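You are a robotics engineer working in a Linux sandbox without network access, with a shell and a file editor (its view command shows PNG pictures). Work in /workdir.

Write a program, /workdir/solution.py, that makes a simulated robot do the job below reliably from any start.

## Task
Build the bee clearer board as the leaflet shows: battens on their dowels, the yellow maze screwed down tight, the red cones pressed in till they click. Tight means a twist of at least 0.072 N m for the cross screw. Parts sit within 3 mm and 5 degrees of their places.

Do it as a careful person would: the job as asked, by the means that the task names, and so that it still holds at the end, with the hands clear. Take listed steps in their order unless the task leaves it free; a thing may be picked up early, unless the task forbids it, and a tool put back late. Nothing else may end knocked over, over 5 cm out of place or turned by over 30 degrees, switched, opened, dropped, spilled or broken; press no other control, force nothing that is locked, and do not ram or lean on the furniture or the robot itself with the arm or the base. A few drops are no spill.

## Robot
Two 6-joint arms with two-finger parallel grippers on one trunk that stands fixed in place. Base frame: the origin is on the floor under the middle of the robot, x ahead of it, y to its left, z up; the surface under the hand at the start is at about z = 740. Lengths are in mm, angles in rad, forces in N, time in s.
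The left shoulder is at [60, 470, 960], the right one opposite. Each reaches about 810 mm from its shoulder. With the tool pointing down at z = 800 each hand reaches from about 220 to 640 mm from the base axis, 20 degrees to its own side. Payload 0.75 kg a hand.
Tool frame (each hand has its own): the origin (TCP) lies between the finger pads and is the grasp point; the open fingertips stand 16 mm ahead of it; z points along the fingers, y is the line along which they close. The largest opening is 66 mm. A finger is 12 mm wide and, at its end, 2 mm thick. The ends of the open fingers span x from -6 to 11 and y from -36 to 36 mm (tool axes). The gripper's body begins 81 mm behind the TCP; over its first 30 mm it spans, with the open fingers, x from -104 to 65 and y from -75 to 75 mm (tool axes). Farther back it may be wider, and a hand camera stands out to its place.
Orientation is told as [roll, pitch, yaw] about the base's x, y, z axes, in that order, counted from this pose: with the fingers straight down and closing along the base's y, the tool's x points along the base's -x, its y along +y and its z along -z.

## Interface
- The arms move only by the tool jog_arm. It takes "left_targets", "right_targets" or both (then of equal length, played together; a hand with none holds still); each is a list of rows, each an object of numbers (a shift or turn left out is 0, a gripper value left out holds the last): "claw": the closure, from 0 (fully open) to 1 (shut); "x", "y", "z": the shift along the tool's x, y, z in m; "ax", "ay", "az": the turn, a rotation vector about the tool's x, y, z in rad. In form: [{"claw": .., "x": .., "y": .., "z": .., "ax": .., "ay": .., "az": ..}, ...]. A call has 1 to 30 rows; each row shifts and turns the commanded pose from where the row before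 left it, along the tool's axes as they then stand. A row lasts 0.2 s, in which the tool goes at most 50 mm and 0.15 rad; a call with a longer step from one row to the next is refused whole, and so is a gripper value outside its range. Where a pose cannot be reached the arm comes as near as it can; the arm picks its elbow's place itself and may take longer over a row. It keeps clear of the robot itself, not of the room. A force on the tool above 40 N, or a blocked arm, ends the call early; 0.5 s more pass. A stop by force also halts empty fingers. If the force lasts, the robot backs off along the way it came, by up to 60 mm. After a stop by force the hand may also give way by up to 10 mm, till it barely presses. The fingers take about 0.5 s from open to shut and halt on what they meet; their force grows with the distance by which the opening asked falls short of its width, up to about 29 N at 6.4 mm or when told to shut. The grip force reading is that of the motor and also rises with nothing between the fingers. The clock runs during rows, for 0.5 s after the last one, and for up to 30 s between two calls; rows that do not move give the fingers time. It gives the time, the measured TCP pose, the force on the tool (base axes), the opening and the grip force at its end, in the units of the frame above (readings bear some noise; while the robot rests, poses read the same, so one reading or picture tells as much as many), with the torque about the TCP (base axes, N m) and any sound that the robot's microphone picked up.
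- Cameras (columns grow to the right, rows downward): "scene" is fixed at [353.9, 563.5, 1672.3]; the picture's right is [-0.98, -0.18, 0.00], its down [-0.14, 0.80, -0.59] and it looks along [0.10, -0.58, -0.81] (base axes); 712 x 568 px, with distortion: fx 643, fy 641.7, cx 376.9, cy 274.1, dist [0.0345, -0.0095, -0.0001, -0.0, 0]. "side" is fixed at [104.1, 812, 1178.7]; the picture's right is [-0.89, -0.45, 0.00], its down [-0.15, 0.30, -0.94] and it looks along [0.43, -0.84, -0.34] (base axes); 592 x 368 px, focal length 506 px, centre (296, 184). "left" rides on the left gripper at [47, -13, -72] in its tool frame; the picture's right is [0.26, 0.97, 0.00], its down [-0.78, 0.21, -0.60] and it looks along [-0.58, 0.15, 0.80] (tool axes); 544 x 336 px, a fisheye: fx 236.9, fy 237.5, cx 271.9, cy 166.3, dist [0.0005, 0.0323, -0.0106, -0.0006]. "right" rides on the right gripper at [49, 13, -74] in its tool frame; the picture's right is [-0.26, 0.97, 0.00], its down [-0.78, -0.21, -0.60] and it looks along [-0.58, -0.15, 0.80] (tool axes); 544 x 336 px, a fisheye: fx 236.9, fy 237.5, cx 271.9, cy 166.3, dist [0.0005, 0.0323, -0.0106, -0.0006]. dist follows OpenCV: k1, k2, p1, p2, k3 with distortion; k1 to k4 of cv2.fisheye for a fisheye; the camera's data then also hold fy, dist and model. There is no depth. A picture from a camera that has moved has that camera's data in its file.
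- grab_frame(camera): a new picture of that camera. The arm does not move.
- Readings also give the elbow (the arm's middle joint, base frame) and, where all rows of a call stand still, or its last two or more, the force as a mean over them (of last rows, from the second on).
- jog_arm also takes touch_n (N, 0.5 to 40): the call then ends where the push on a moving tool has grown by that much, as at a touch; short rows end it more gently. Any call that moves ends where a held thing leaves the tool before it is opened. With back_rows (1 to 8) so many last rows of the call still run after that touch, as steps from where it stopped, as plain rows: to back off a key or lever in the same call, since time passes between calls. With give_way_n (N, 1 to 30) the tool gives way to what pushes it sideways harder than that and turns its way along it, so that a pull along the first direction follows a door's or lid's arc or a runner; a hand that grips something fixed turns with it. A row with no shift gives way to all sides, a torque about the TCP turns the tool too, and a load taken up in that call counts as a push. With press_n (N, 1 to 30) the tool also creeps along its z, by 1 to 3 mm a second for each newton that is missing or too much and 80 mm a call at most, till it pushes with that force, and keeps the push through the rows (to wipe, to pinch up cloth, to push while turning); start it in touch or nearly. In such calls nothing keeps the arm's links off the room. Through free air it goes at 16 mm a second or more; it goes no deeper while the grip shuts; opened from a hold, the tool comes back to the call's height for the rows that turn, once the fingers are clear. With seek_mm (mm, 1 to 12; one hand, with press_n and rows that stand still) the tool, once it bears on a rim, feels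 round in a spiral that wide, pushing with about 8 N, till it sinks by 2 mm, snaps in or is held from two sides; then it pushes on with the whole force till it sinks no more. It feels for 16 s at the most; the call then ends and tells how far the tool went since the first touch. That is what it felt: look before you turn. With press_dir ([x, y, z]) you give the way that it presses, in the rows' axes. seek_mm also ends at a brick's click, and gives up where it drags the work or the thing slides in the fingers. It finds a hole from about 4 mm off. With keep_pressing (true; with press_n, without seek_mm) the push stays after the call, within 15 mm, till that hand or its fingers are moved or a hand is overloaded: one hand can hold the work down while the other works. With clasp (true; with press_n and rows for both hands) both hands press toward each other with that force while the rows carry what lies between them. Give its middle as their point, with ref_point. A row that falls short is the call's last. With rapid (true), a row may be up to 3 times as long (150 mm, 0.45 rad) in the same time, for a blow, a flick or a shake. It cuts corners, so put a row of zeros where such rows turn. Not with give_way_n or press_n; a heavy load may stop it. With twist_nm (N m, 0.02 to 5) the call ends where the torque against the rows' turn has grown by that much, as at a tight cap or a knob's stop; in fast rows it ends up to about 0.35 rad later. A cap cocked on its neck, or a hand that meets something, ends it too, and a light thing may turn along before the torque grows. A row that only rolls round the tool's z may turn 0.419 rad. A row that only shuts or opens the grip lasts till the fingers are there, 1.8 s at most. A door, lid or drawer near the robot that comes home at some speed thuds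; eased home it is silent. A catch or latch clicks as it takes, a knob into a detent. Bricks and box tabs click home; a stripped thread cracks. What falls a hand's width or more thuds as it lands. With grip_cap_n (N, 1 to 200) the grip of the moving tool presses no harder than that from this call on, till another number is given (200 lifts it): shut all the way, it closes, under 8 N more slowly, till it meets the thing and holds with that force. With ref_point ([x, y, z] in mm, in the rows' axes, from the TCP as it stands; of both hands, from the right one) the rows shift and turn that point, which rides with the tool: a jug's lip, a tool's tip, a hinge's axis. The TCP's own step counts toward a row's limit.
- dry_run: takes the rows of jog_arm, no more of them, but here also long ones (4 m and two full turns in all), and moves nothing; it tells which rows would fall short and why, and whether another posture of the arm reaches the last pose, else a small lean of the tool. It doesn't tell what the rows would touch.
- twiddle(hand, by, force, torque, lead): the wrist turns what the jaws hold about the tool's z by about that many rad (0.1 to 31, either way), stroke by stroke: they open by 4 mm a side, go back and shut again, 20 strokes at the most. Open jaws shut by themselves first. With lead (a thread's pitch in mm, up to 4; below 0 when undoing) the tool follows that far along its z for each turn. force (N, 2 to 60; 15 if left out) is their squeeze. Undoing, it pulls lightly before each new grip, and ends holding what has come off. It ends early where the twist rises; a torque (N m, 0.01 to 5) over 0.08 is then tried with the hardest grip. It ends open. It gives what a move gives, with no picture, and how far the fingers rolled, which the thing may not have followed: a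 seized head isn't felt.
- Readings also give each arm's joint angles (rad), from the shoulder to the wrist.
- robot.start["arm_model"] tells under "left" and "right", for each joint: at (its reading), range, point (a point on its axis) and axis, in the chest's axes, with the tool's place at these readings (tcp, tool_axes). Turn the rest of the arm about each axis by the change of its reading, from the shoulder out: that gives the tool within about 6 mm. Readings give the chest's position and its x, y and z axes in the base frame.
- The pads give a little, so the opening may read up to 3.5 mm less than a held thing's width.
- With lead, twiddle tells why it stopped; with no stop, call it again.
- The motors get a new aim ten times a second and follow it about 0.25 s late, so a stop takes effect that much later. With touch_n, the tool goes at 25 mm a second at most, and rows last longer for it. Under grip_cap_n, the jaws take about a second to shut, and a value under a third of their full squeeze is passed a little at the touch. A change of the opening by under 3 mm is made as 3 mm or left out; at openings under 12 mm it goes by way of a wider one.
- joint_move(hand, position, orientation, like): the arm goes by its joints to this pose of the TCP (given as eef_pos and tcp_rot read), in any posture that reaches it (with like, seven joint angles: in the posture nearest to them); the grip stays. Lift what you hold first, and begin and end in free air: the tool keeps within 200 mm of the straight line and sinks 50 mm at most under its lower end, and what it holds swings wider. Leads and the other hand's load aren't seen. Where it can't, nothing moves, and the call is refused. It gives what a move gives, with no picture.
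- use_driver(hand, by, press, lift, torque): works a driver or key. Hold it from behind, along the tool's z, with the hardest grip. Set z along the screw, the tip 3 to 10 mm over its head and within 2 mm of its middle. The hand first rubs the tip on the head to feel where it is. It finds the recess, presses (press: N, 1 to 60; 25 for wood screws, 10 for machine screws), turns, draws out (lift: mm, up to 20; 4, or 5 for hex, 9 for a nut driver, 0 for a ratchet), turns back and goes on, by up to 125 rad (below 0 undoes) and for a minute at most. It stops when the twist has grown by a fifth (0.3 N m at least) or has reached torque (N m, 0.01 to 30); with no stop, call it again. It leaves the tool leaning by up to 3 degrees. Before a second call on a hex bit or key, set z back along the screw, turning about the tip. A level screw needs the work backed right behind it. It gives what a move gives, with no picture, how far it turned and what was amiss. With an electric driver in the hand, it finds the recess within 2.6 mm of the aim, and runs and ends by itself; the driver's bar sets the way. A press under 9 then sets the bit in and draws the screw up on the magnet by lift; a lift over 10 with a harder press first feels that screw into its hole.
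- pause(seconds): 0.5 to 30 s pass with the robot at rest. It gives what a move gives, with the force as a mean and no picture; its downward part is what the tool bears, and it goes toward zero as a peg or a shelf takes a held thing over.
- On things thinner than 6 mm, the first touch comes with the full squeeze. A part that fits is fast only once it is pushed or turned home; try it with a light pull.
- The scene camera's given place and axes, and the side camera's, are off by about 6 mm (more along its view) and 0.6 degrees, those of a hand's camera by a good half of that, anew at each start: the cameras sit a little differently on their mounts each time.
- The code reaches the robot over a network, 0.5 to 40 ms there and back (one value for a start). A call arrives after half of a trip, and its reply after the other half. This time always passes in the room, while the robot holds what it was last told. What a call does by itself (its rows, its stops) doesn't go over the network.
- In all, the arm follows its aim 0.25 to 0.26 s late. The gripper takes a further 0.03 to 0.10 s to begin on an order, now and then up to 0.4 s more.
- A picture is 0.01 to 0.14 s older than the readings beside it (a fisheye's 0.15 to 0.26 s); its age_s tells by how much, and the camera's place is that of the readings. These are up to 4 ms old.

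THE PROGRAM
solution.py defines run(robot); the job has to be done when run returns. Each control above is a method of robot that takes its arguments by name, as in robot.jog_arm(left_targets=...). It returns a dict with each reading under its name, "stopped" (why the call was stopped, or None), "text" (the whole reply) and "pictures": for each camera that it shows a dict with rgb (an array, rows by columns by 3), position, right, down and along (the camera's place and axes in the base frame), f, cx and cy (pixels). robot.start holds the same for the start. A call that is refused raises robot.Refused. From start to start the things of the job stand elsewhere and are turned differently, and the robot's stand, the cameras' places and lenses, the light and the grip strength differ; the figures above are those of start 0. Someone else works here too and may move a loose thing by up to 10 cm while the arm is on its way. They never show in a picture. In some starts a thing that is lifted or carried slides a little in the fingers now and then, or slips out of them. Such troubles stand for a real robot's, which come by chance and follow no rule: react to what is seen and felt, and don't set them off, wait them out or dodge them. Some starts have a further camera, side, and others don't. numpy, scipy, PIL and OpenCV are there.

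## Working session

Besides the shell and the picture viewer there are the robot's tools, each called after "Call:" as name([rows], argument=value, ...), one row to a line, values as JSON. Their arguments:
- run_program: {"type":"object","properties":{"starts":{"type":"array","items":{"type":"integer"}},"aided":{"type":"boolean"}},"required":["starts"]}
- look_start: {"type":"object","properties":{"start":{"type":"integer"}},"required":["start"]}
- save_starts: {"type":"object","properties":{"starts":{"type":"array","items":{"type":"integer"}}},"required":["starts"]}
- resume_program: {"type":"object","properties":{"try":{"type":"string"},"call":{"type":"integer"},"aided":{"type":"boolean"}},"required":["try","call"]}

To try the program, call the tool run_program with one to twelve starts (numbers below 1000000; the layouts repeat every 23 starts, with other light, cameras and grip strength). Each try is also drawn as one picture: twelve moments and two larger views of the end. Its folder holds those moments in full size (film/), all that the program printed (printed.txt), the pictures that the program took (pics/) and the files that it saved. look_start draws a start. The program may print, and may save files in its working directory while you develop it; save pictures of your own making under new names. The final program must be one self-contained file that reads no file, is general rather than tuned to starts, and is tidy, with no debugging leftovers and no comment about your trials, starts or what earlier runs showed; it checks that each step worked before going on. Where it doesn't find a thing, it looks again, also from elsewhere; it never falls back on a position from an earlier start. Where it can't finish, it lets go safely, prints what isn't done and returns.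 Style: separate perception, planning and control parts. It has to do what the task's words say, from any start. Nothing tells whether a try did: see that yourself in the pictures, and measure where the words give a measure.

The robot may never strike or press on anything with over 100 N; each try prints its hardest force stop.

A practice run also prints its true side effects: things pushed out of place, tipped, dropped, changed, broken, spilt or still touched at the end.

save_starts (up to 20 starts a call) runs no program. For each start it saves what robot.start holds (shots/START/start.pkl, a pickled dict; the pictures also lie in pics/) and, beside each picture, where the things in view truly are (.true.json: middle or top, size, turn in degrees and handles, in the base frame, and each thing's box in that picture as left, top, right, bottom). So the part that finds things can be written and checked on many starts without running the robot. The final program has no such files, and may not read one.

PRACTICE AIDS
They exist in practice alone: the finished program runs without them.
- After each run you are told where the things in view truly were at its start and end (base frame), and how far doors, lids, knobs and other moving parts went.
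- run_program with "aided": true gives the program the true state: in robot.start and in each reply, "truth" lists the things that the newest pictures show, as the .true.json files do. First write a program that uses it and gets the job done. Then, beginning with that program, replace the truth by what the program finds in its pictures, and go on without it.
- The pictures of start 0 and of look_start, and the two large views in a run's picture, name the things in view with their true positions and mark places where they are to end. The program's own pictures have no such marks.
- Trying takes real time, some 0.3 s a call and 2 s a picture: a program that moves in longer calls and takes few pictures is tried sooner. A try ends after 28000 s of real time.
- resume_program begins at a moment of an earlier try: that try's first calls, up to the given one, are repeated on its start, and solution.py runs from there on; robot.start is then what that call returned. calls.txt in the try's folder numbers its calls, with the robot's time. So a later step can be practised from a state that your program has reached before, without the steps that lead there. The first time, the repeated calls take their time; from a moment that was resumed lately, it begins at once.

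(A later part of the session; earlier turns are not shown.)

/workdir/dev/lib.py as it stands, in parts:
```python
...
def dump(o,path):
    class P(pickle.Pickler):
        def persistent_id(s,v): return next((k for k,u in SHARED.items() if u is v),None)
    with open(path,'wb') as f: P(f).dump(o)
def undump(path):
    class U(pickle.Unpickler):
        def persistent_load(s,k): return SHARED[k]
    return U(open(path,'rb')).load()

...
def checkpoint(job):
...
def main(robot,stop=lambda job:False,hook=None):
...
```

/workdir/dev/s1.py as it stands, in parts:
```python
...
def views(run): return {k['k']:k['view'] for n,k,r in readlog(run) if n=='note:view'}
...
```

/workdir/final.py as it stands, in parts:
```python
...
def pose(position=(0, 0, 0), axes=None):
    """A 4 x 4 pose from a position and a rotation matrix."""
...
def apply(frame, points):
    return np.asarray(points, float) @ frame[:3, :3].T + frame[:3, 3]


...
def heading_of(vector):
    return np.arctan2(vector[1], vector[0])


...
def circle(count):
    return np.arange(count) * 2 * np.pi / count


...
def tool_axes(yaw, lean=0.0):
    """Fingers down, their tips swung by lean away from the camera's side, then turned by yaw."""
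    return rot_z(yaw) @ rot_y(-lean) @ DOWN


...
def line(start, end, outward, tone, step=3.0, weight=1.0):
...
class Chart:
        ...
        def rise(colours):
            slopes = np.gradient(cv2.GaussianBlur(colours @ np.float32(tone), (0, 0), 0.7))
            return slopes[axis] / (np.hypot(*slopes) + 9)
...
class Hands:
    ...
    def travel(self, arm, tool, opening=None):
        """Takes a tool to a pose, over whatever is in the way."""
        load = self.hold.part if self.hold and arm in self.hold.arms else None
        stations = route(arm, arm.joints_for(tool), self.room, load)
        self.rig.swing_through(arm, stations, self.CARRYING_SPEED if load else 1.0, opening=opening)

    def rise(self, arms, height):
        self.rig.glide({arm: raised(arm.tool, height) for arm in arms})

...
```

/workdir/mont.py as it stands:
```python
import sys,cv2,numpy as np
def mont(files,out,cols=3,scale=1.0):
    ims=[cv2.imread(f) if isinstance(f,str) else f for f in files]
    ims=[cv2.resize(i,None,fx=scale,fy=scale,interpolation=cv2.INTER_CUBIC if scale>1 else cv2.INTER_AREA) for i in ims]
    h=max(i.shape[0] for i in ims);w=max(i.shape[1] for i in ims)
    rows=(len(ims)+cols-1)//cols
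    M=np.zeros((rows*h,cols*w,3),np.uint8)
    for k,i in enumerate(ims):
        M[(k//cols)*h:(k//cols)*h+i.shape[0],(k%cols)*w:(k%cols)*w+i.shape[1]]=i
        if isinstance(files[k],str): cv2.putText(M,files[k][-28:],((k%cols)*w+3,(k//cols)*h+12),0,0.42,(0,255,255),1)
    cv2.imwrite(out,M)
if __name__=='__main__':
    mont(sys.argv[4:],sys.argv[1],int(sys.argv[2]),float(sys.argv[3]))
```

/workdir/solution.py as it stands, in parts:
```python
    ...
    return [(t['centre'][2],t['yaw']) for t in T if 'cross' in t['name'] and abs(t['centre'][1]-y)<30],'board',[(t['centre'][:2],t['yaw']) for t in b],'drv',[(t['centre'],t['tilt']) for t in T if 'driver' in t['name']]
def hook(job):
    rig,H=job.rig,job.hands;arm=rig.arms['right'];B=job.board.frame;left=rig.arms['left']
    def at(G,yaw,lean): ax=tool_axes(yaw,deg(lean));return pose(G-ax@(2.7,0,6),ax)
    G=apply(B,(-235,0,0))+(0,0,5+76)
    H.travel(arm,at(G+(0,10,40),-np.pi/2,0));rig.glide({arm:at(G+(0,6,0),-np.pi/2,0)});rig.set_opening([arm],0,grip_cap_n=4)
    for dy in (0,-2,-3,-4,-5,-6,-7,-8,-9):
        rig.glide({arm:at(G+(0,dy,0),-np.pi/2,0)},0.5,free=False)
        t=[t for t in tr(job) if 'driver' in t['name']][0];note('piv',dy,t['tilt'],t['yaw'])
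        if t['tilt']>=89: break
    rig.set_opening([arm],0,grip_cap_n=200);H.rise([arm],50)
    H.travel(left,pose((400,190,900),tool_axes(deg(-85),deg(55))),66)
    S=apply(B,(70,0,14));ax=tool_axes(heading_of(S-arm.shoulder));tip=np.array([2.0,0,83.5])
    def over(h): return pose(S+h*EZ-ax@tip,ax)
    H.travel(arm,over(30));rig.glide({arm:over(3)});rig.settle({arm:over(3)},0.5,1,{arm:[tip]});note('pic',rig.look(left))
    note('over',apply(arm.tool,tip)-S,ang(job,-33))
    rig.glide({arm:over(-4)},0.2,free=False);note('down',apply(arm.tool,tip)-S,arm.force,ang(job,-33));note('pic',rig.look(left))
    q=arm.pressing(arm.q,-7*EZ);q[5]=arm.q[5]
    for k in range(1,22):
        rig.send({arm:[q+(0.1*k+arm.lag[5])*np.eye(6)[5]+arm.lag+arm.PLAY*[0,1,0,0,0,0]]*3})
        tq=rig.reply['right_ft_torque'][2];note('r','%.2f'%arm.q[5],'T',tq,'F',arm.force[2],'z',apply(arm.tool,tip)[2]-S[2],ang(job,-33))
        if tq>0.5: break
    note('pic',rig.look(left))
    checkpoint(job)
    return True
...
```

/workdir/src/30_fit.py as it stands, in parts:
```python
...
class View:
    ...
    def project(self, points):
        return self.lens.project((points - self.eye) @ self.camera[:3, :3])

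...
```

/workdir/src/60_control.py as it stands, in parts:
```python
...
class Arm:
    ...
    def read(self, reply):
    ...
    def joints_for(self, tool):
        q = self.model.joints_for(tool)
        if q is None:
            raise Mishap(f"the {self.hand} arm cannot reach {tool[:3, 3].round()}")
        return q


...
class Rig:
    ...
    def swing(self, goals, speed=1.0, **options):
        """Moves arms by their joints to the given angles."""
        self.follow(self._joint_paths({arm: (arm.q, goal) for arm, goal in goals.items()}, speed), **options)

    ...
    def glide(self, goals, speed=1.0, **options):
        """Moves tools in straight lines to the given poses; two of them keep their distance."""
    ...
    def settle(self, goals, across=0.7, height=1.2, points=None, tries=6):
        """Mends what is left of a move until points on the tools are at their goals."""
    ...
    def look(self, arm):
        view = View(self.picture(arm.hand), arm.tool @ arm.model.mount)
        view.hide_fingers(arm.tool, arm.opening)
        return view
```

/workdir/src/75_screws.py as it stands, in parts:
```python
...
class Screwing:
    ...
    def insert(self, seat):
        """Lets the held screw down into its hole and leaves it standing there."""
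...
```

```bash
cd /workdir && cat runs/045_start4/log.txt | sed 's/\.00//g' | cut -c1-150
```

```text
[520] travel 1 (1.9 0.6 2.9 8.1 -3.6 -1.4)
[524] piv 0 86 -98
[526] piv -2 86 -98
[528] piv -3 86 -98
[530] piv -4 86 -103
[532] piv -5 86 -93
[534] piv -6 86 -99
[536] piv -7 87 -110
[538] piv -8 87 -112
[540] piv -9 88 -122
[543] travel 1 (-6.3 -4.6 -1.0 -1.4 16.9 -20.5)
[544] travel 1 (-2.7 -1.3 -2.9 -15.6 -4.3 1.7)
[552] pic #1
[553] over (-0.1 -0.1 1.8)  board 402 -103 -91 drv 404 -32 812 88
[555] down (-0.4 0.1 -0.7) (-0.2 0.2 2.6)  board 402 -103 -91 drv 404 -32 810 88
[556] pic #2
[558] r 0.11 T 0.05 F 8.80 z -3.72  board 402 -103 -91 drv 404 -34 807 88
[560] r 0.21 T 0.08 F 4.40 z -3.76  board 402 -103 -91 drv 403 -34 807 89
[562] r 0.31 T 0.09 F 9.20 z -4.02  board 402 -103 -91 drv 404 -34 807 89
[564] r 0.41 T 0.05 F 3.50 z -4  board 402 -103 -91 drv 404 -35 807 89
[566] r 0.51 T 0.04 F 5.70 z -3.87  board 402 -103 -91 drv 404 -35 807 89
[568] r 0.61 T 0.08 F 5.40 z -3.81  board 402 -103 -91 drv 404 -36 807 89
[570] r 0.71 T 0.07 F 3 z -3.95  board 402 -103 -91 drv 404 -36 807 89
[572] r 0.81 T 0.09 F 8.50 z -3.81  board 402 -103 -91 drv 404 -36 807 89
[574] r 0.91 T 0.07 F 3.30 z -3.88  board 402 -103 -91 drv 404 -36 807 89
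[576] r 1.01 T 0.11 F 9.50 z -3.89  board 402 -103 -91 drv 404 -36 807 89
[578] r 1.11 T 0.08 F 10.30 z -4.07  board 402 -103 -91 drv 404 -36 807 89
[580] r 1.21 T 0.08 F 10.40 z -4.17  board 402 -103 -91 drv 404 -36 807 89
[582] r 1.30 T 0.08 F 6.30 z -3.92  board 402 -103 -91 drv 404 -36 807 89
[584] r 1.41 T 0.08 F 3.70 z -3.82  board 402 -103 -91 drv 403 -37 807 89
[586] r 1.51 T 0.09 F 2.90 z -4.04  board 402 -103 -91 drv 403 -37 807 89
[588] r 1.61 T 0.06 F 6 z -3.93  board 402 -103 -91 drv 403 -37 807 88
[590] r 1.71 T 0.06 F 3.60 z -3.78  board 402 -103 -91 drv 402 -37 807 88
[592] r 1.81 T 0.04 F 4.60 z -3.96  board 402 -103 -91 drv 403 -36 807 88
[594] r 1.91 T 0.12 F 11.50 z -3.91  board 402 -103 -91 drv 402 -36 807 88
[596] r 2.01 T 0.14 F 11.40 z -3.85  board 402 -103 -91 drv 401 -36 807 88
[598] r 2.10 T 0.09 F 9.90 z -3.99  board 402 -103 -91 drv 401 -36 807 88
[599] pic #3
[600] CK t=912 cpu=3 wall=114
[600] END t=912 cpu=3 wall=114
```

```bash
cd /workdir && python - <<'EOF'
import cv2,glob,sys
sys.path.insert(0,'.')
from mont import mont
ims=[cv2.resize(cv2.imread(f)[20:140,200:360],None,fx=2.7,fy=2.7,interpolation=cv2.INTER_CUBIC) for f in sorted(glob.glob('runs/045_start4/v/*.jpg'))]
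mont(ims,'v/a.png',3)
EOF
```

```text
(no output)
```

View /workdir/v/a.png

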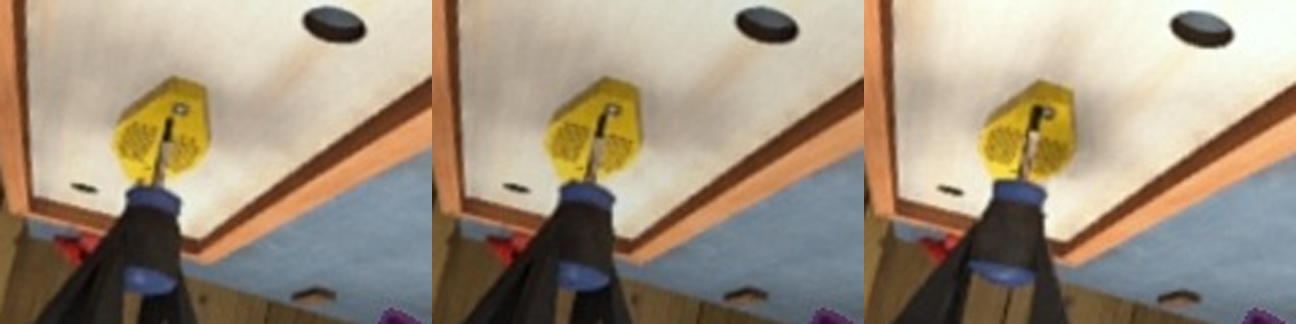

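```bash
cd /workdir && python - <<'EOF'
s=open('solution.py').read()
s=s[:s.index('def hook')]+'''def hook(job):
    rig,H=job.rig,job.hands;arm=rig.arms['right'];B=job.board.frame;left=rig.arms['left']
    S=apply(B,(70,0,14));ax=tool_axes(heading_of(S-arm.shoulder));tip=np.array([2.0,0,83.5])
    def over(h): return pose(S+h*EZ-ax@tip,ax)
    H.rise([arm],12);rig.swing({arm:arm.joints_for(over(8))});rig.glide({arm:over(3)});rig.settle({arm:over(3)},0.5,1,{arm:[tip]})
    out=[]
    for p,yaw in (((330,95,830),-58),((440,105,830),-100)):
        H.travel(left,pose(p,tool_axes(deg(yaw+180),deg(-12))),66);v=rig.look(left);out.append((v,apply(arm.tool,tip),S,arm.tool))
    dump(out,'views.ck')
    checkpoint(job)
    return True
def run(robot): lib.main(robot,hook=hook)
'''
s=s.replace("tool_axes(deg(yaw+180),deg(-12))","tool_axes(deg(yaw),deg(30))")
open('solution.py','w').write(s)
EOF
```

```text
(no output)
```

Call:
resume_program(try="runs/045_start4", call=600, aided=true)

```text
start 4: the program ran to its end; ended at 934 s after 14 calls; force stops 0; side effects: clearer driver is still touched; picture: runs/046_start4/film.png
truly, at the start (base frame, mm): clearer board middle [580.0, -128.0, 753.0], turned -97.0 degrees; long batten middle [339.0, -73.0, 749.0], turned -87.0 degrees; short batten middle [533.0, 211.0, 749.0], turned 16.0 degrees; long batten middle [411.0, -119.0, 749.0], turned -91.0 degrees; short batten middle [342.0, 356.0, 749.0], turned -91.0 degrees; escape maze middle [548.0, -462.0, 745.0], turned -3.0 degrees; escape cone middle [616.0, 329.0, 752.0], turned 141.0 degrees; escape cone middle [491.0, 317.0, 752.0], turned -115.0 degrees; escape cone middle [392.0, -426.0, 752.0], turned 5.0 degrees; escape cone middle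 [355.0, -545.0, 752.0], turned -149.0 degrees; cross screw middle [667.0, -458.0, 754.0], turned -90.0 degrees; cross screw middle [667.0, -502.0, 754.0], turned -90.0 degrees
truly, at the end (base frame, mm): clearer board middle [402.0, -103.0, 753.0], turned -91.0 degrees; long batten middle [497.0, -104.0, 758.0], turned -91.0 degrees; short batten middle [406.0, 148.0, 758.0], turned -1.0 degrees; long batten middle [307.0, -101.0, 758.0], turned -91.0 degrees; short batten middle [398.0, -353.0, 758.0], turned 179.0 degrees; escape maze middle [402.0, -103.0, 754.0], turned 90.0 degrees; escape cone middle [616.0, 329.0, 752.0], turned 141.0 degrees; escape cone middle [491.0, 317.0, 752.0], turned -115.0 degrees; escape cone middle [392.0, -426.0, 752.0], turned 5.0 degrees; escape cone middle [355.0, -545.0, 752.0], turned -149.0 degrees; cross screw middle [401.0, -173.0, 758.0], turned 44.0 degrees; cross screw middle [403.0, -33.0, 753.0], turned -91.0 degrees; stubby screwdriver middle [405.0, -33.0, 814.0], turned 12.0 degrees; scrap tray middle [545.0, 450.0, 751.0], turned -90.0 degrees; leaflet middle [859.0, -83.0, 873.0], turned -94.0 degrees
```

```bash
cd /workdir && cat runs/046_start4/log.txt | cut -c1-150; python - <<'EOF'
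import sys;sys.path.insert(0,'dev')
from lib import *
ims=[]
for v,tip,S,T in undump('runs/046_start4/views.ck'):
    c=v.project(S);k=10;M=np.float32([[k,0,250-k*c[0]],[0,k,200-k*c[1]]]);im=cv2.warpAffine(v.rgb[:,:,::-1].astype(np.uint8),M,(500,500),flags=cv2.INTER_CUBIC)
    P=lambda X:tuple(np.int32(v.project(X)*k+M[:,2]))
    cv2.circle(im,P(S),3,(0,255,0),-1);cv2.circle(im,P(tip),3,(0,0,255),-1)
    cv2.line(im,P(tip),P(tip+5*EX),(0,0,255));cv2.line(im,P(tip),P(tip+5*EY),(255,0,0));cv2.line(im,P(tip),P(tip+5*EZ),(255,255,255));ims.append(im)
mont(ims,'v/a.png',2)
EOF
```

```text
[610] travel 1 (-0.5 -1.9 4.6 -9.5 -6.9 -9.5)
[612] travel 1 (-2.3 1.5 -4.5 19.1 6.0 10.1)
[614] CK t=934 cpu=2 wall=20
[614] END t=934 cpu=2 wall=20
```

View /workdir/v/a.png

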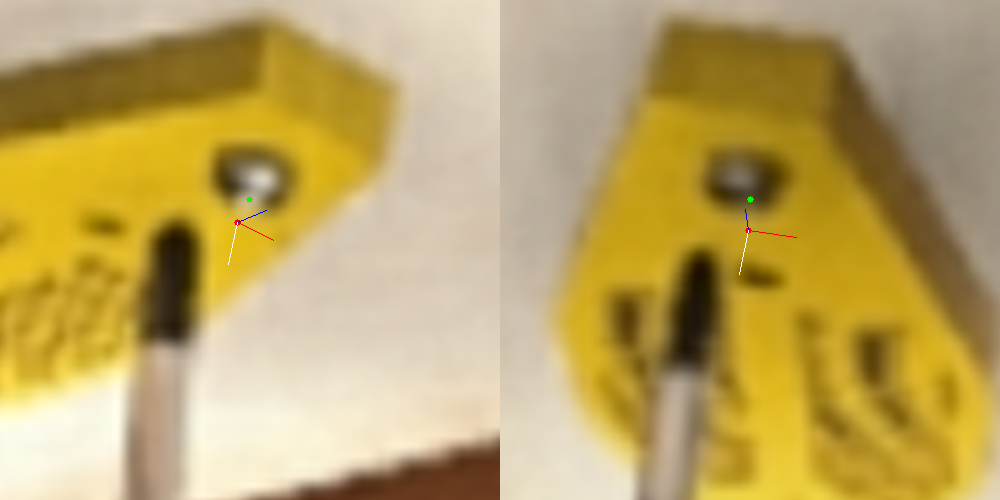

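```bash
cd /workdir && cat solution.py && wc -l src/* && cat dev/lib.py
```

```text
import sys
sys.path.insert(0,'/workdir/dev')
import lib
from lib import *
def tr(job,cam='right'):
    r=job.rig.robot.grab_frame(camera=cam);return r['truth']
def show(job,label,cam='right'):
    T=tr(job,cam)
    for t in T:
        if 'driver' in t['name']: note(label,t['name'],t['centre'],t['yaw'],t['tilt'],t.get('handles','') if 'driver' in t['name'] else '')
    return T
def ang(job,y):
    T=tr(job,'left');b=[t for t in T if 'clearer b' in t['name']]
    return [(t['centre'][2],t['yaw']) for t in T if 'cross' in t['name'] and abs(t['centre'][1]-y)<30],'board',[(t['centre'][:2],t['yaw']) for t in b],'drv',[(t['centre'],t['tilt']) for t in T if 'driver' in t['name']]
def hook(job):
    rig,H=job.rig,job.hands;arm=rig.arms['right'];B=job.board.frame;left=rig.arms['left']
    S=apply(B,(70,0,14));ax=tool_axes(heading_of(S-arm.shoulder));tip=np.array([2.0,0,83.5])
    def over(h): return pose(S+h*EZ-ax@tip,ax)
    H.rise([arm],12);rig.swing({arm:arm.joints_for(over(8))});rig.glide({arm:over(3)});rig.settle({arm:over(3)},0.5,1,{arm:[tip]})
    out=[]
    for p,yaw in (((330,95,830),-58),((440,105,830),-100)):
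        H.travel(left,pose(p,tool_axes(deg(yaw),deg(30))),66);v=rig.look(left);out.append((v,apply(arm.tool,tip),S,arm.tool))
    dump(out,'views.ck')
    checkpoint(job)
    return True
def run(robot): lib.main(robot,hook=hook)
    19 src/00_head.py
   210 src/10_geometry.py
   354 src/20_shapes.py
   184 src/30_fit.py
   122 src/35_calib.py
   175 src/40_find.py
   408 src/50_plan.py
   234 src/60_control.py
   112 src/65_sight.py
   266 src/70_hands.py
   142 src/75_screws.py
   122 src/80_survey.py
   201 src/90_job.py
  2549 total
import glob,sys,pickle,time,os
sys.path.insert(0,'/workdir');sys.path.insert(0,'/workdir/dev')
for _f in sorted(glob.glob('/workdir/src/*.py')): exec(compile(open(_f).read(),_f,'exec'),globals())
np.set_printoptions(precision=2,suppress=True,linewidth=170)
from mont import mont
class Rec:
    """records all calls to log.pkl (appended)"""
    def __init__(s,robot):
        s.r=robot;s.start=robot.start;s.Refused=robot.Refused;s.f=open('log.pkl','wb');s.n=0;s.last=None
        pickle.dump(('start',{},robot.start),s.f)
    def __getattr__(s,name):
        def f(**k):
            s.n+=1;s.last=name
            r=getattr(s.r,name)(**k);pickle.dump((name,k,r),s.f);s.f.flush();return r
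        return f
    def note(s,name,**k): pickle.dump(('note:'+name,k,None),s.f);s.f.flush()
def readlog(d):
    out=[];f=open((glob.glob(f'/workdir/runs/{d}/log.pkl') or glob.glob(f'/workdir/runs/{d}*/log.pkl'))[0],'rb')
    while True:
        try: out.append(pickle.load(f))
        except EOFError: return out
def start(s): return pickle.load(open(f'/workdir/shots/{s}/start.pkl','rb'))
def draw(view,fits=(),scale=1):
    im=np.clip(view.rgb,0,255).astype(np.uint8)[:,:,::-1].copy();im[view.usable==0]=im[view.usable==0]//2+(40,0,40)
    im=cv2.resize(im,None,fx=scale,fy=scale,interpolation=cv2.INTER_CUBIC)
    for f in fits:
        if not hasattr(f,'search'): continue
        for u,ok in zip(f.search.pixels,f.on_edge): cv2.circle(im,tuple(np.rint((u+0.5)*scale-0.5).astype(int)),1,(0,200,0) if ok else (255,0,255),-1)
    return im
def logpics(run):
    L=readlog(run);out=[];last=None
    for n,k,r in L:
        if r is not None and r.get('time_s') is not None: last=r
        if n=='grab_frame': out.append((k['camera'],r['pictures'][k['camera']],last))
    return L[0][2],out
STATE={'k':0}
def note(label,*a):
    x=STATE.get('x');n=(x.robot.n+x.calls0) if x else 0
    if a and isinstance(a[0],View):
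        view,fit=a[0],(a[1] if len(a)>1 else None);os.makedirs('v',exist_ok=True);STATE['k']+=1;k=STATE['k']
        cv2.imwrite(f'v/{k:03d}{label[:6].replace(" ","")}.jpg',draw(view,[fit] if fit else []),[1,93])
        a=(f'#{k}',)+(('%.2f %d w%.2f'%(fit.support,fit.found,fit.weakest),twist_between(a[2],fit.frame)*[1,1,1,1e3,1e3,1e3]) if fit else ())
    if label=='stock':
        os.makedirs('v',exist_ok=True);STATE['k']+=1;cv2.imwrite(f"v/{STATE['k']:03d}stock.jpg",draw_room(*a));a=(f"#{STATE['k']}",a[1].front,a[1].right,[(t.shape.name[:5],t.frame[:2,3]) for t in a[1].things])
    def f(v):
        if isinstance(v,np.ndarray): return '('+' '.join('%.1f'%u for u in v.ravel())+')'
        if isinstance(v,(list,tuple)): return ' '.join(map(f,v))
        return '%.2f'%v if isinstance(v,float) else str(v)
    with open('log.txt','a') as o: print(f'[{n}]',label,f(a),file=o)
SHARED=dict(BOARD=BOARD,MAZE=MAZE,CONE=CONE,SCREW=SCREW,BLOCK=BLOCK,LONG=LONG,SHORT=SHORT)
def dump(o,path):
    class P(pickle.Pickler):
        def persistent_id(s,v): return next((k for k,u in SHARED.items() if u is v),None)
    with open(path,'wb') as f: P(f).dump(o)
def undump(path):
    class U(pickle.Unpickler):
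        def persistent_load(s,k): return SHARED[k]
    return U(open(path,'rb')).load()

def draw_room(ch,room,im=None):
    im=np.dstack([ch.blend(lambda c:c[...,k]) for k in (2,1,0)]).clip(0,255).astype(np.uint8)[::-1,::-1].copy()
    P=lambda p:np.rint(np.c_[(ch.HIGH[1]-p[:,1]),(ch.HIGH[0]-p[:,0])]/ch.cell-1).astype(np.int32)
    for t in room.things:
        lo,hi=t.shape.blocks[:,0].min(0),t.shape.blocks[:,1].max(0)
        cv2.polylines(im,[cv2.convexHull(P(apply(t.frame,box_points(lo,hi,1000))))],True,(0,0,255) if hi[2]>100 else (255,0,255) if isinstance(t.shape,Lump) else (0,255,0))
    cv2.polylines(im,[P(np.array([[900,room.right],[room.front,room.right],[room.front,640]]))],False,(255,255,0))
    return im
def keyof(r): return '%.2f_%s'%(r['time_s'],'_'.join('%.3f'%v for v in r['left_joint angles']+r['right_joint angles']))
class Stop(BaseException): pass
def checkpoint(job):
    x=STATE.get('x')
    if x is None: return
    n=x.robot.n+x.calls0;os.makedirs('ck',exist_ok=True)
    if x.robot.n and x.robot.last!='jog_arm': job.rig.call('pause',seconds=0.5);n+=1
    r=job.rig.robot;job.rig.robot=None;dump((job,n),f'ck/{n}.ck');job.rig.robot=r
    if x.robot.n: open('/workdir/runs/index.txt','a').write(f'{keyof(job.rig.reply)} {os.getcwd()}/ck/{n}.ck\n')
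    note('CK','t=%.0f cpu=%.0f wall=%.0f'%(job.rig.reply['time_s'],time.process_time(),time.time()-x.t0))
    if x.stop(job): raise Stop
def resumed(robot):
    paths=[l.split()[1] for l in open('/workdir/runs/index.txt') if l.split()[0]==keyof(robot.start)]
    return undump(paths[0])
def main(robot,stop=lambda job:False,hook=None):
    import types,traceback
    cv2.setNumThreads(1)
    rec=Rec(robot);x=STATE['x']=types.SimpleNamespace(robot=rec,calls0=0,stop=stop,t0=time.time())
    if robot.start['time_s']>0: job,x.calls0=resumed(robot);job.rig.robot=rec
    else: job=Job(rec)
    try:
        if hook is None or not hook(job): job.run()
    except Stop: print('stopped')
    except Exception: note('CRASH',traceback.format_exc());print('CRASH',traceback.format_exc()[-300:])
    note('END','t=%.0f cpu=%.0f wall=%.0f'%(job.rig.reply['time_s'],time.process_time(),time.time()-x.t0))
def trace_move(arm,before,path,heading,free):
    with open('moves.pkl','ab') as f: pickle.dump((arm.hand,before,np.array(path),heading,arm.aim,arm.q,arm.lag,free),f)
```

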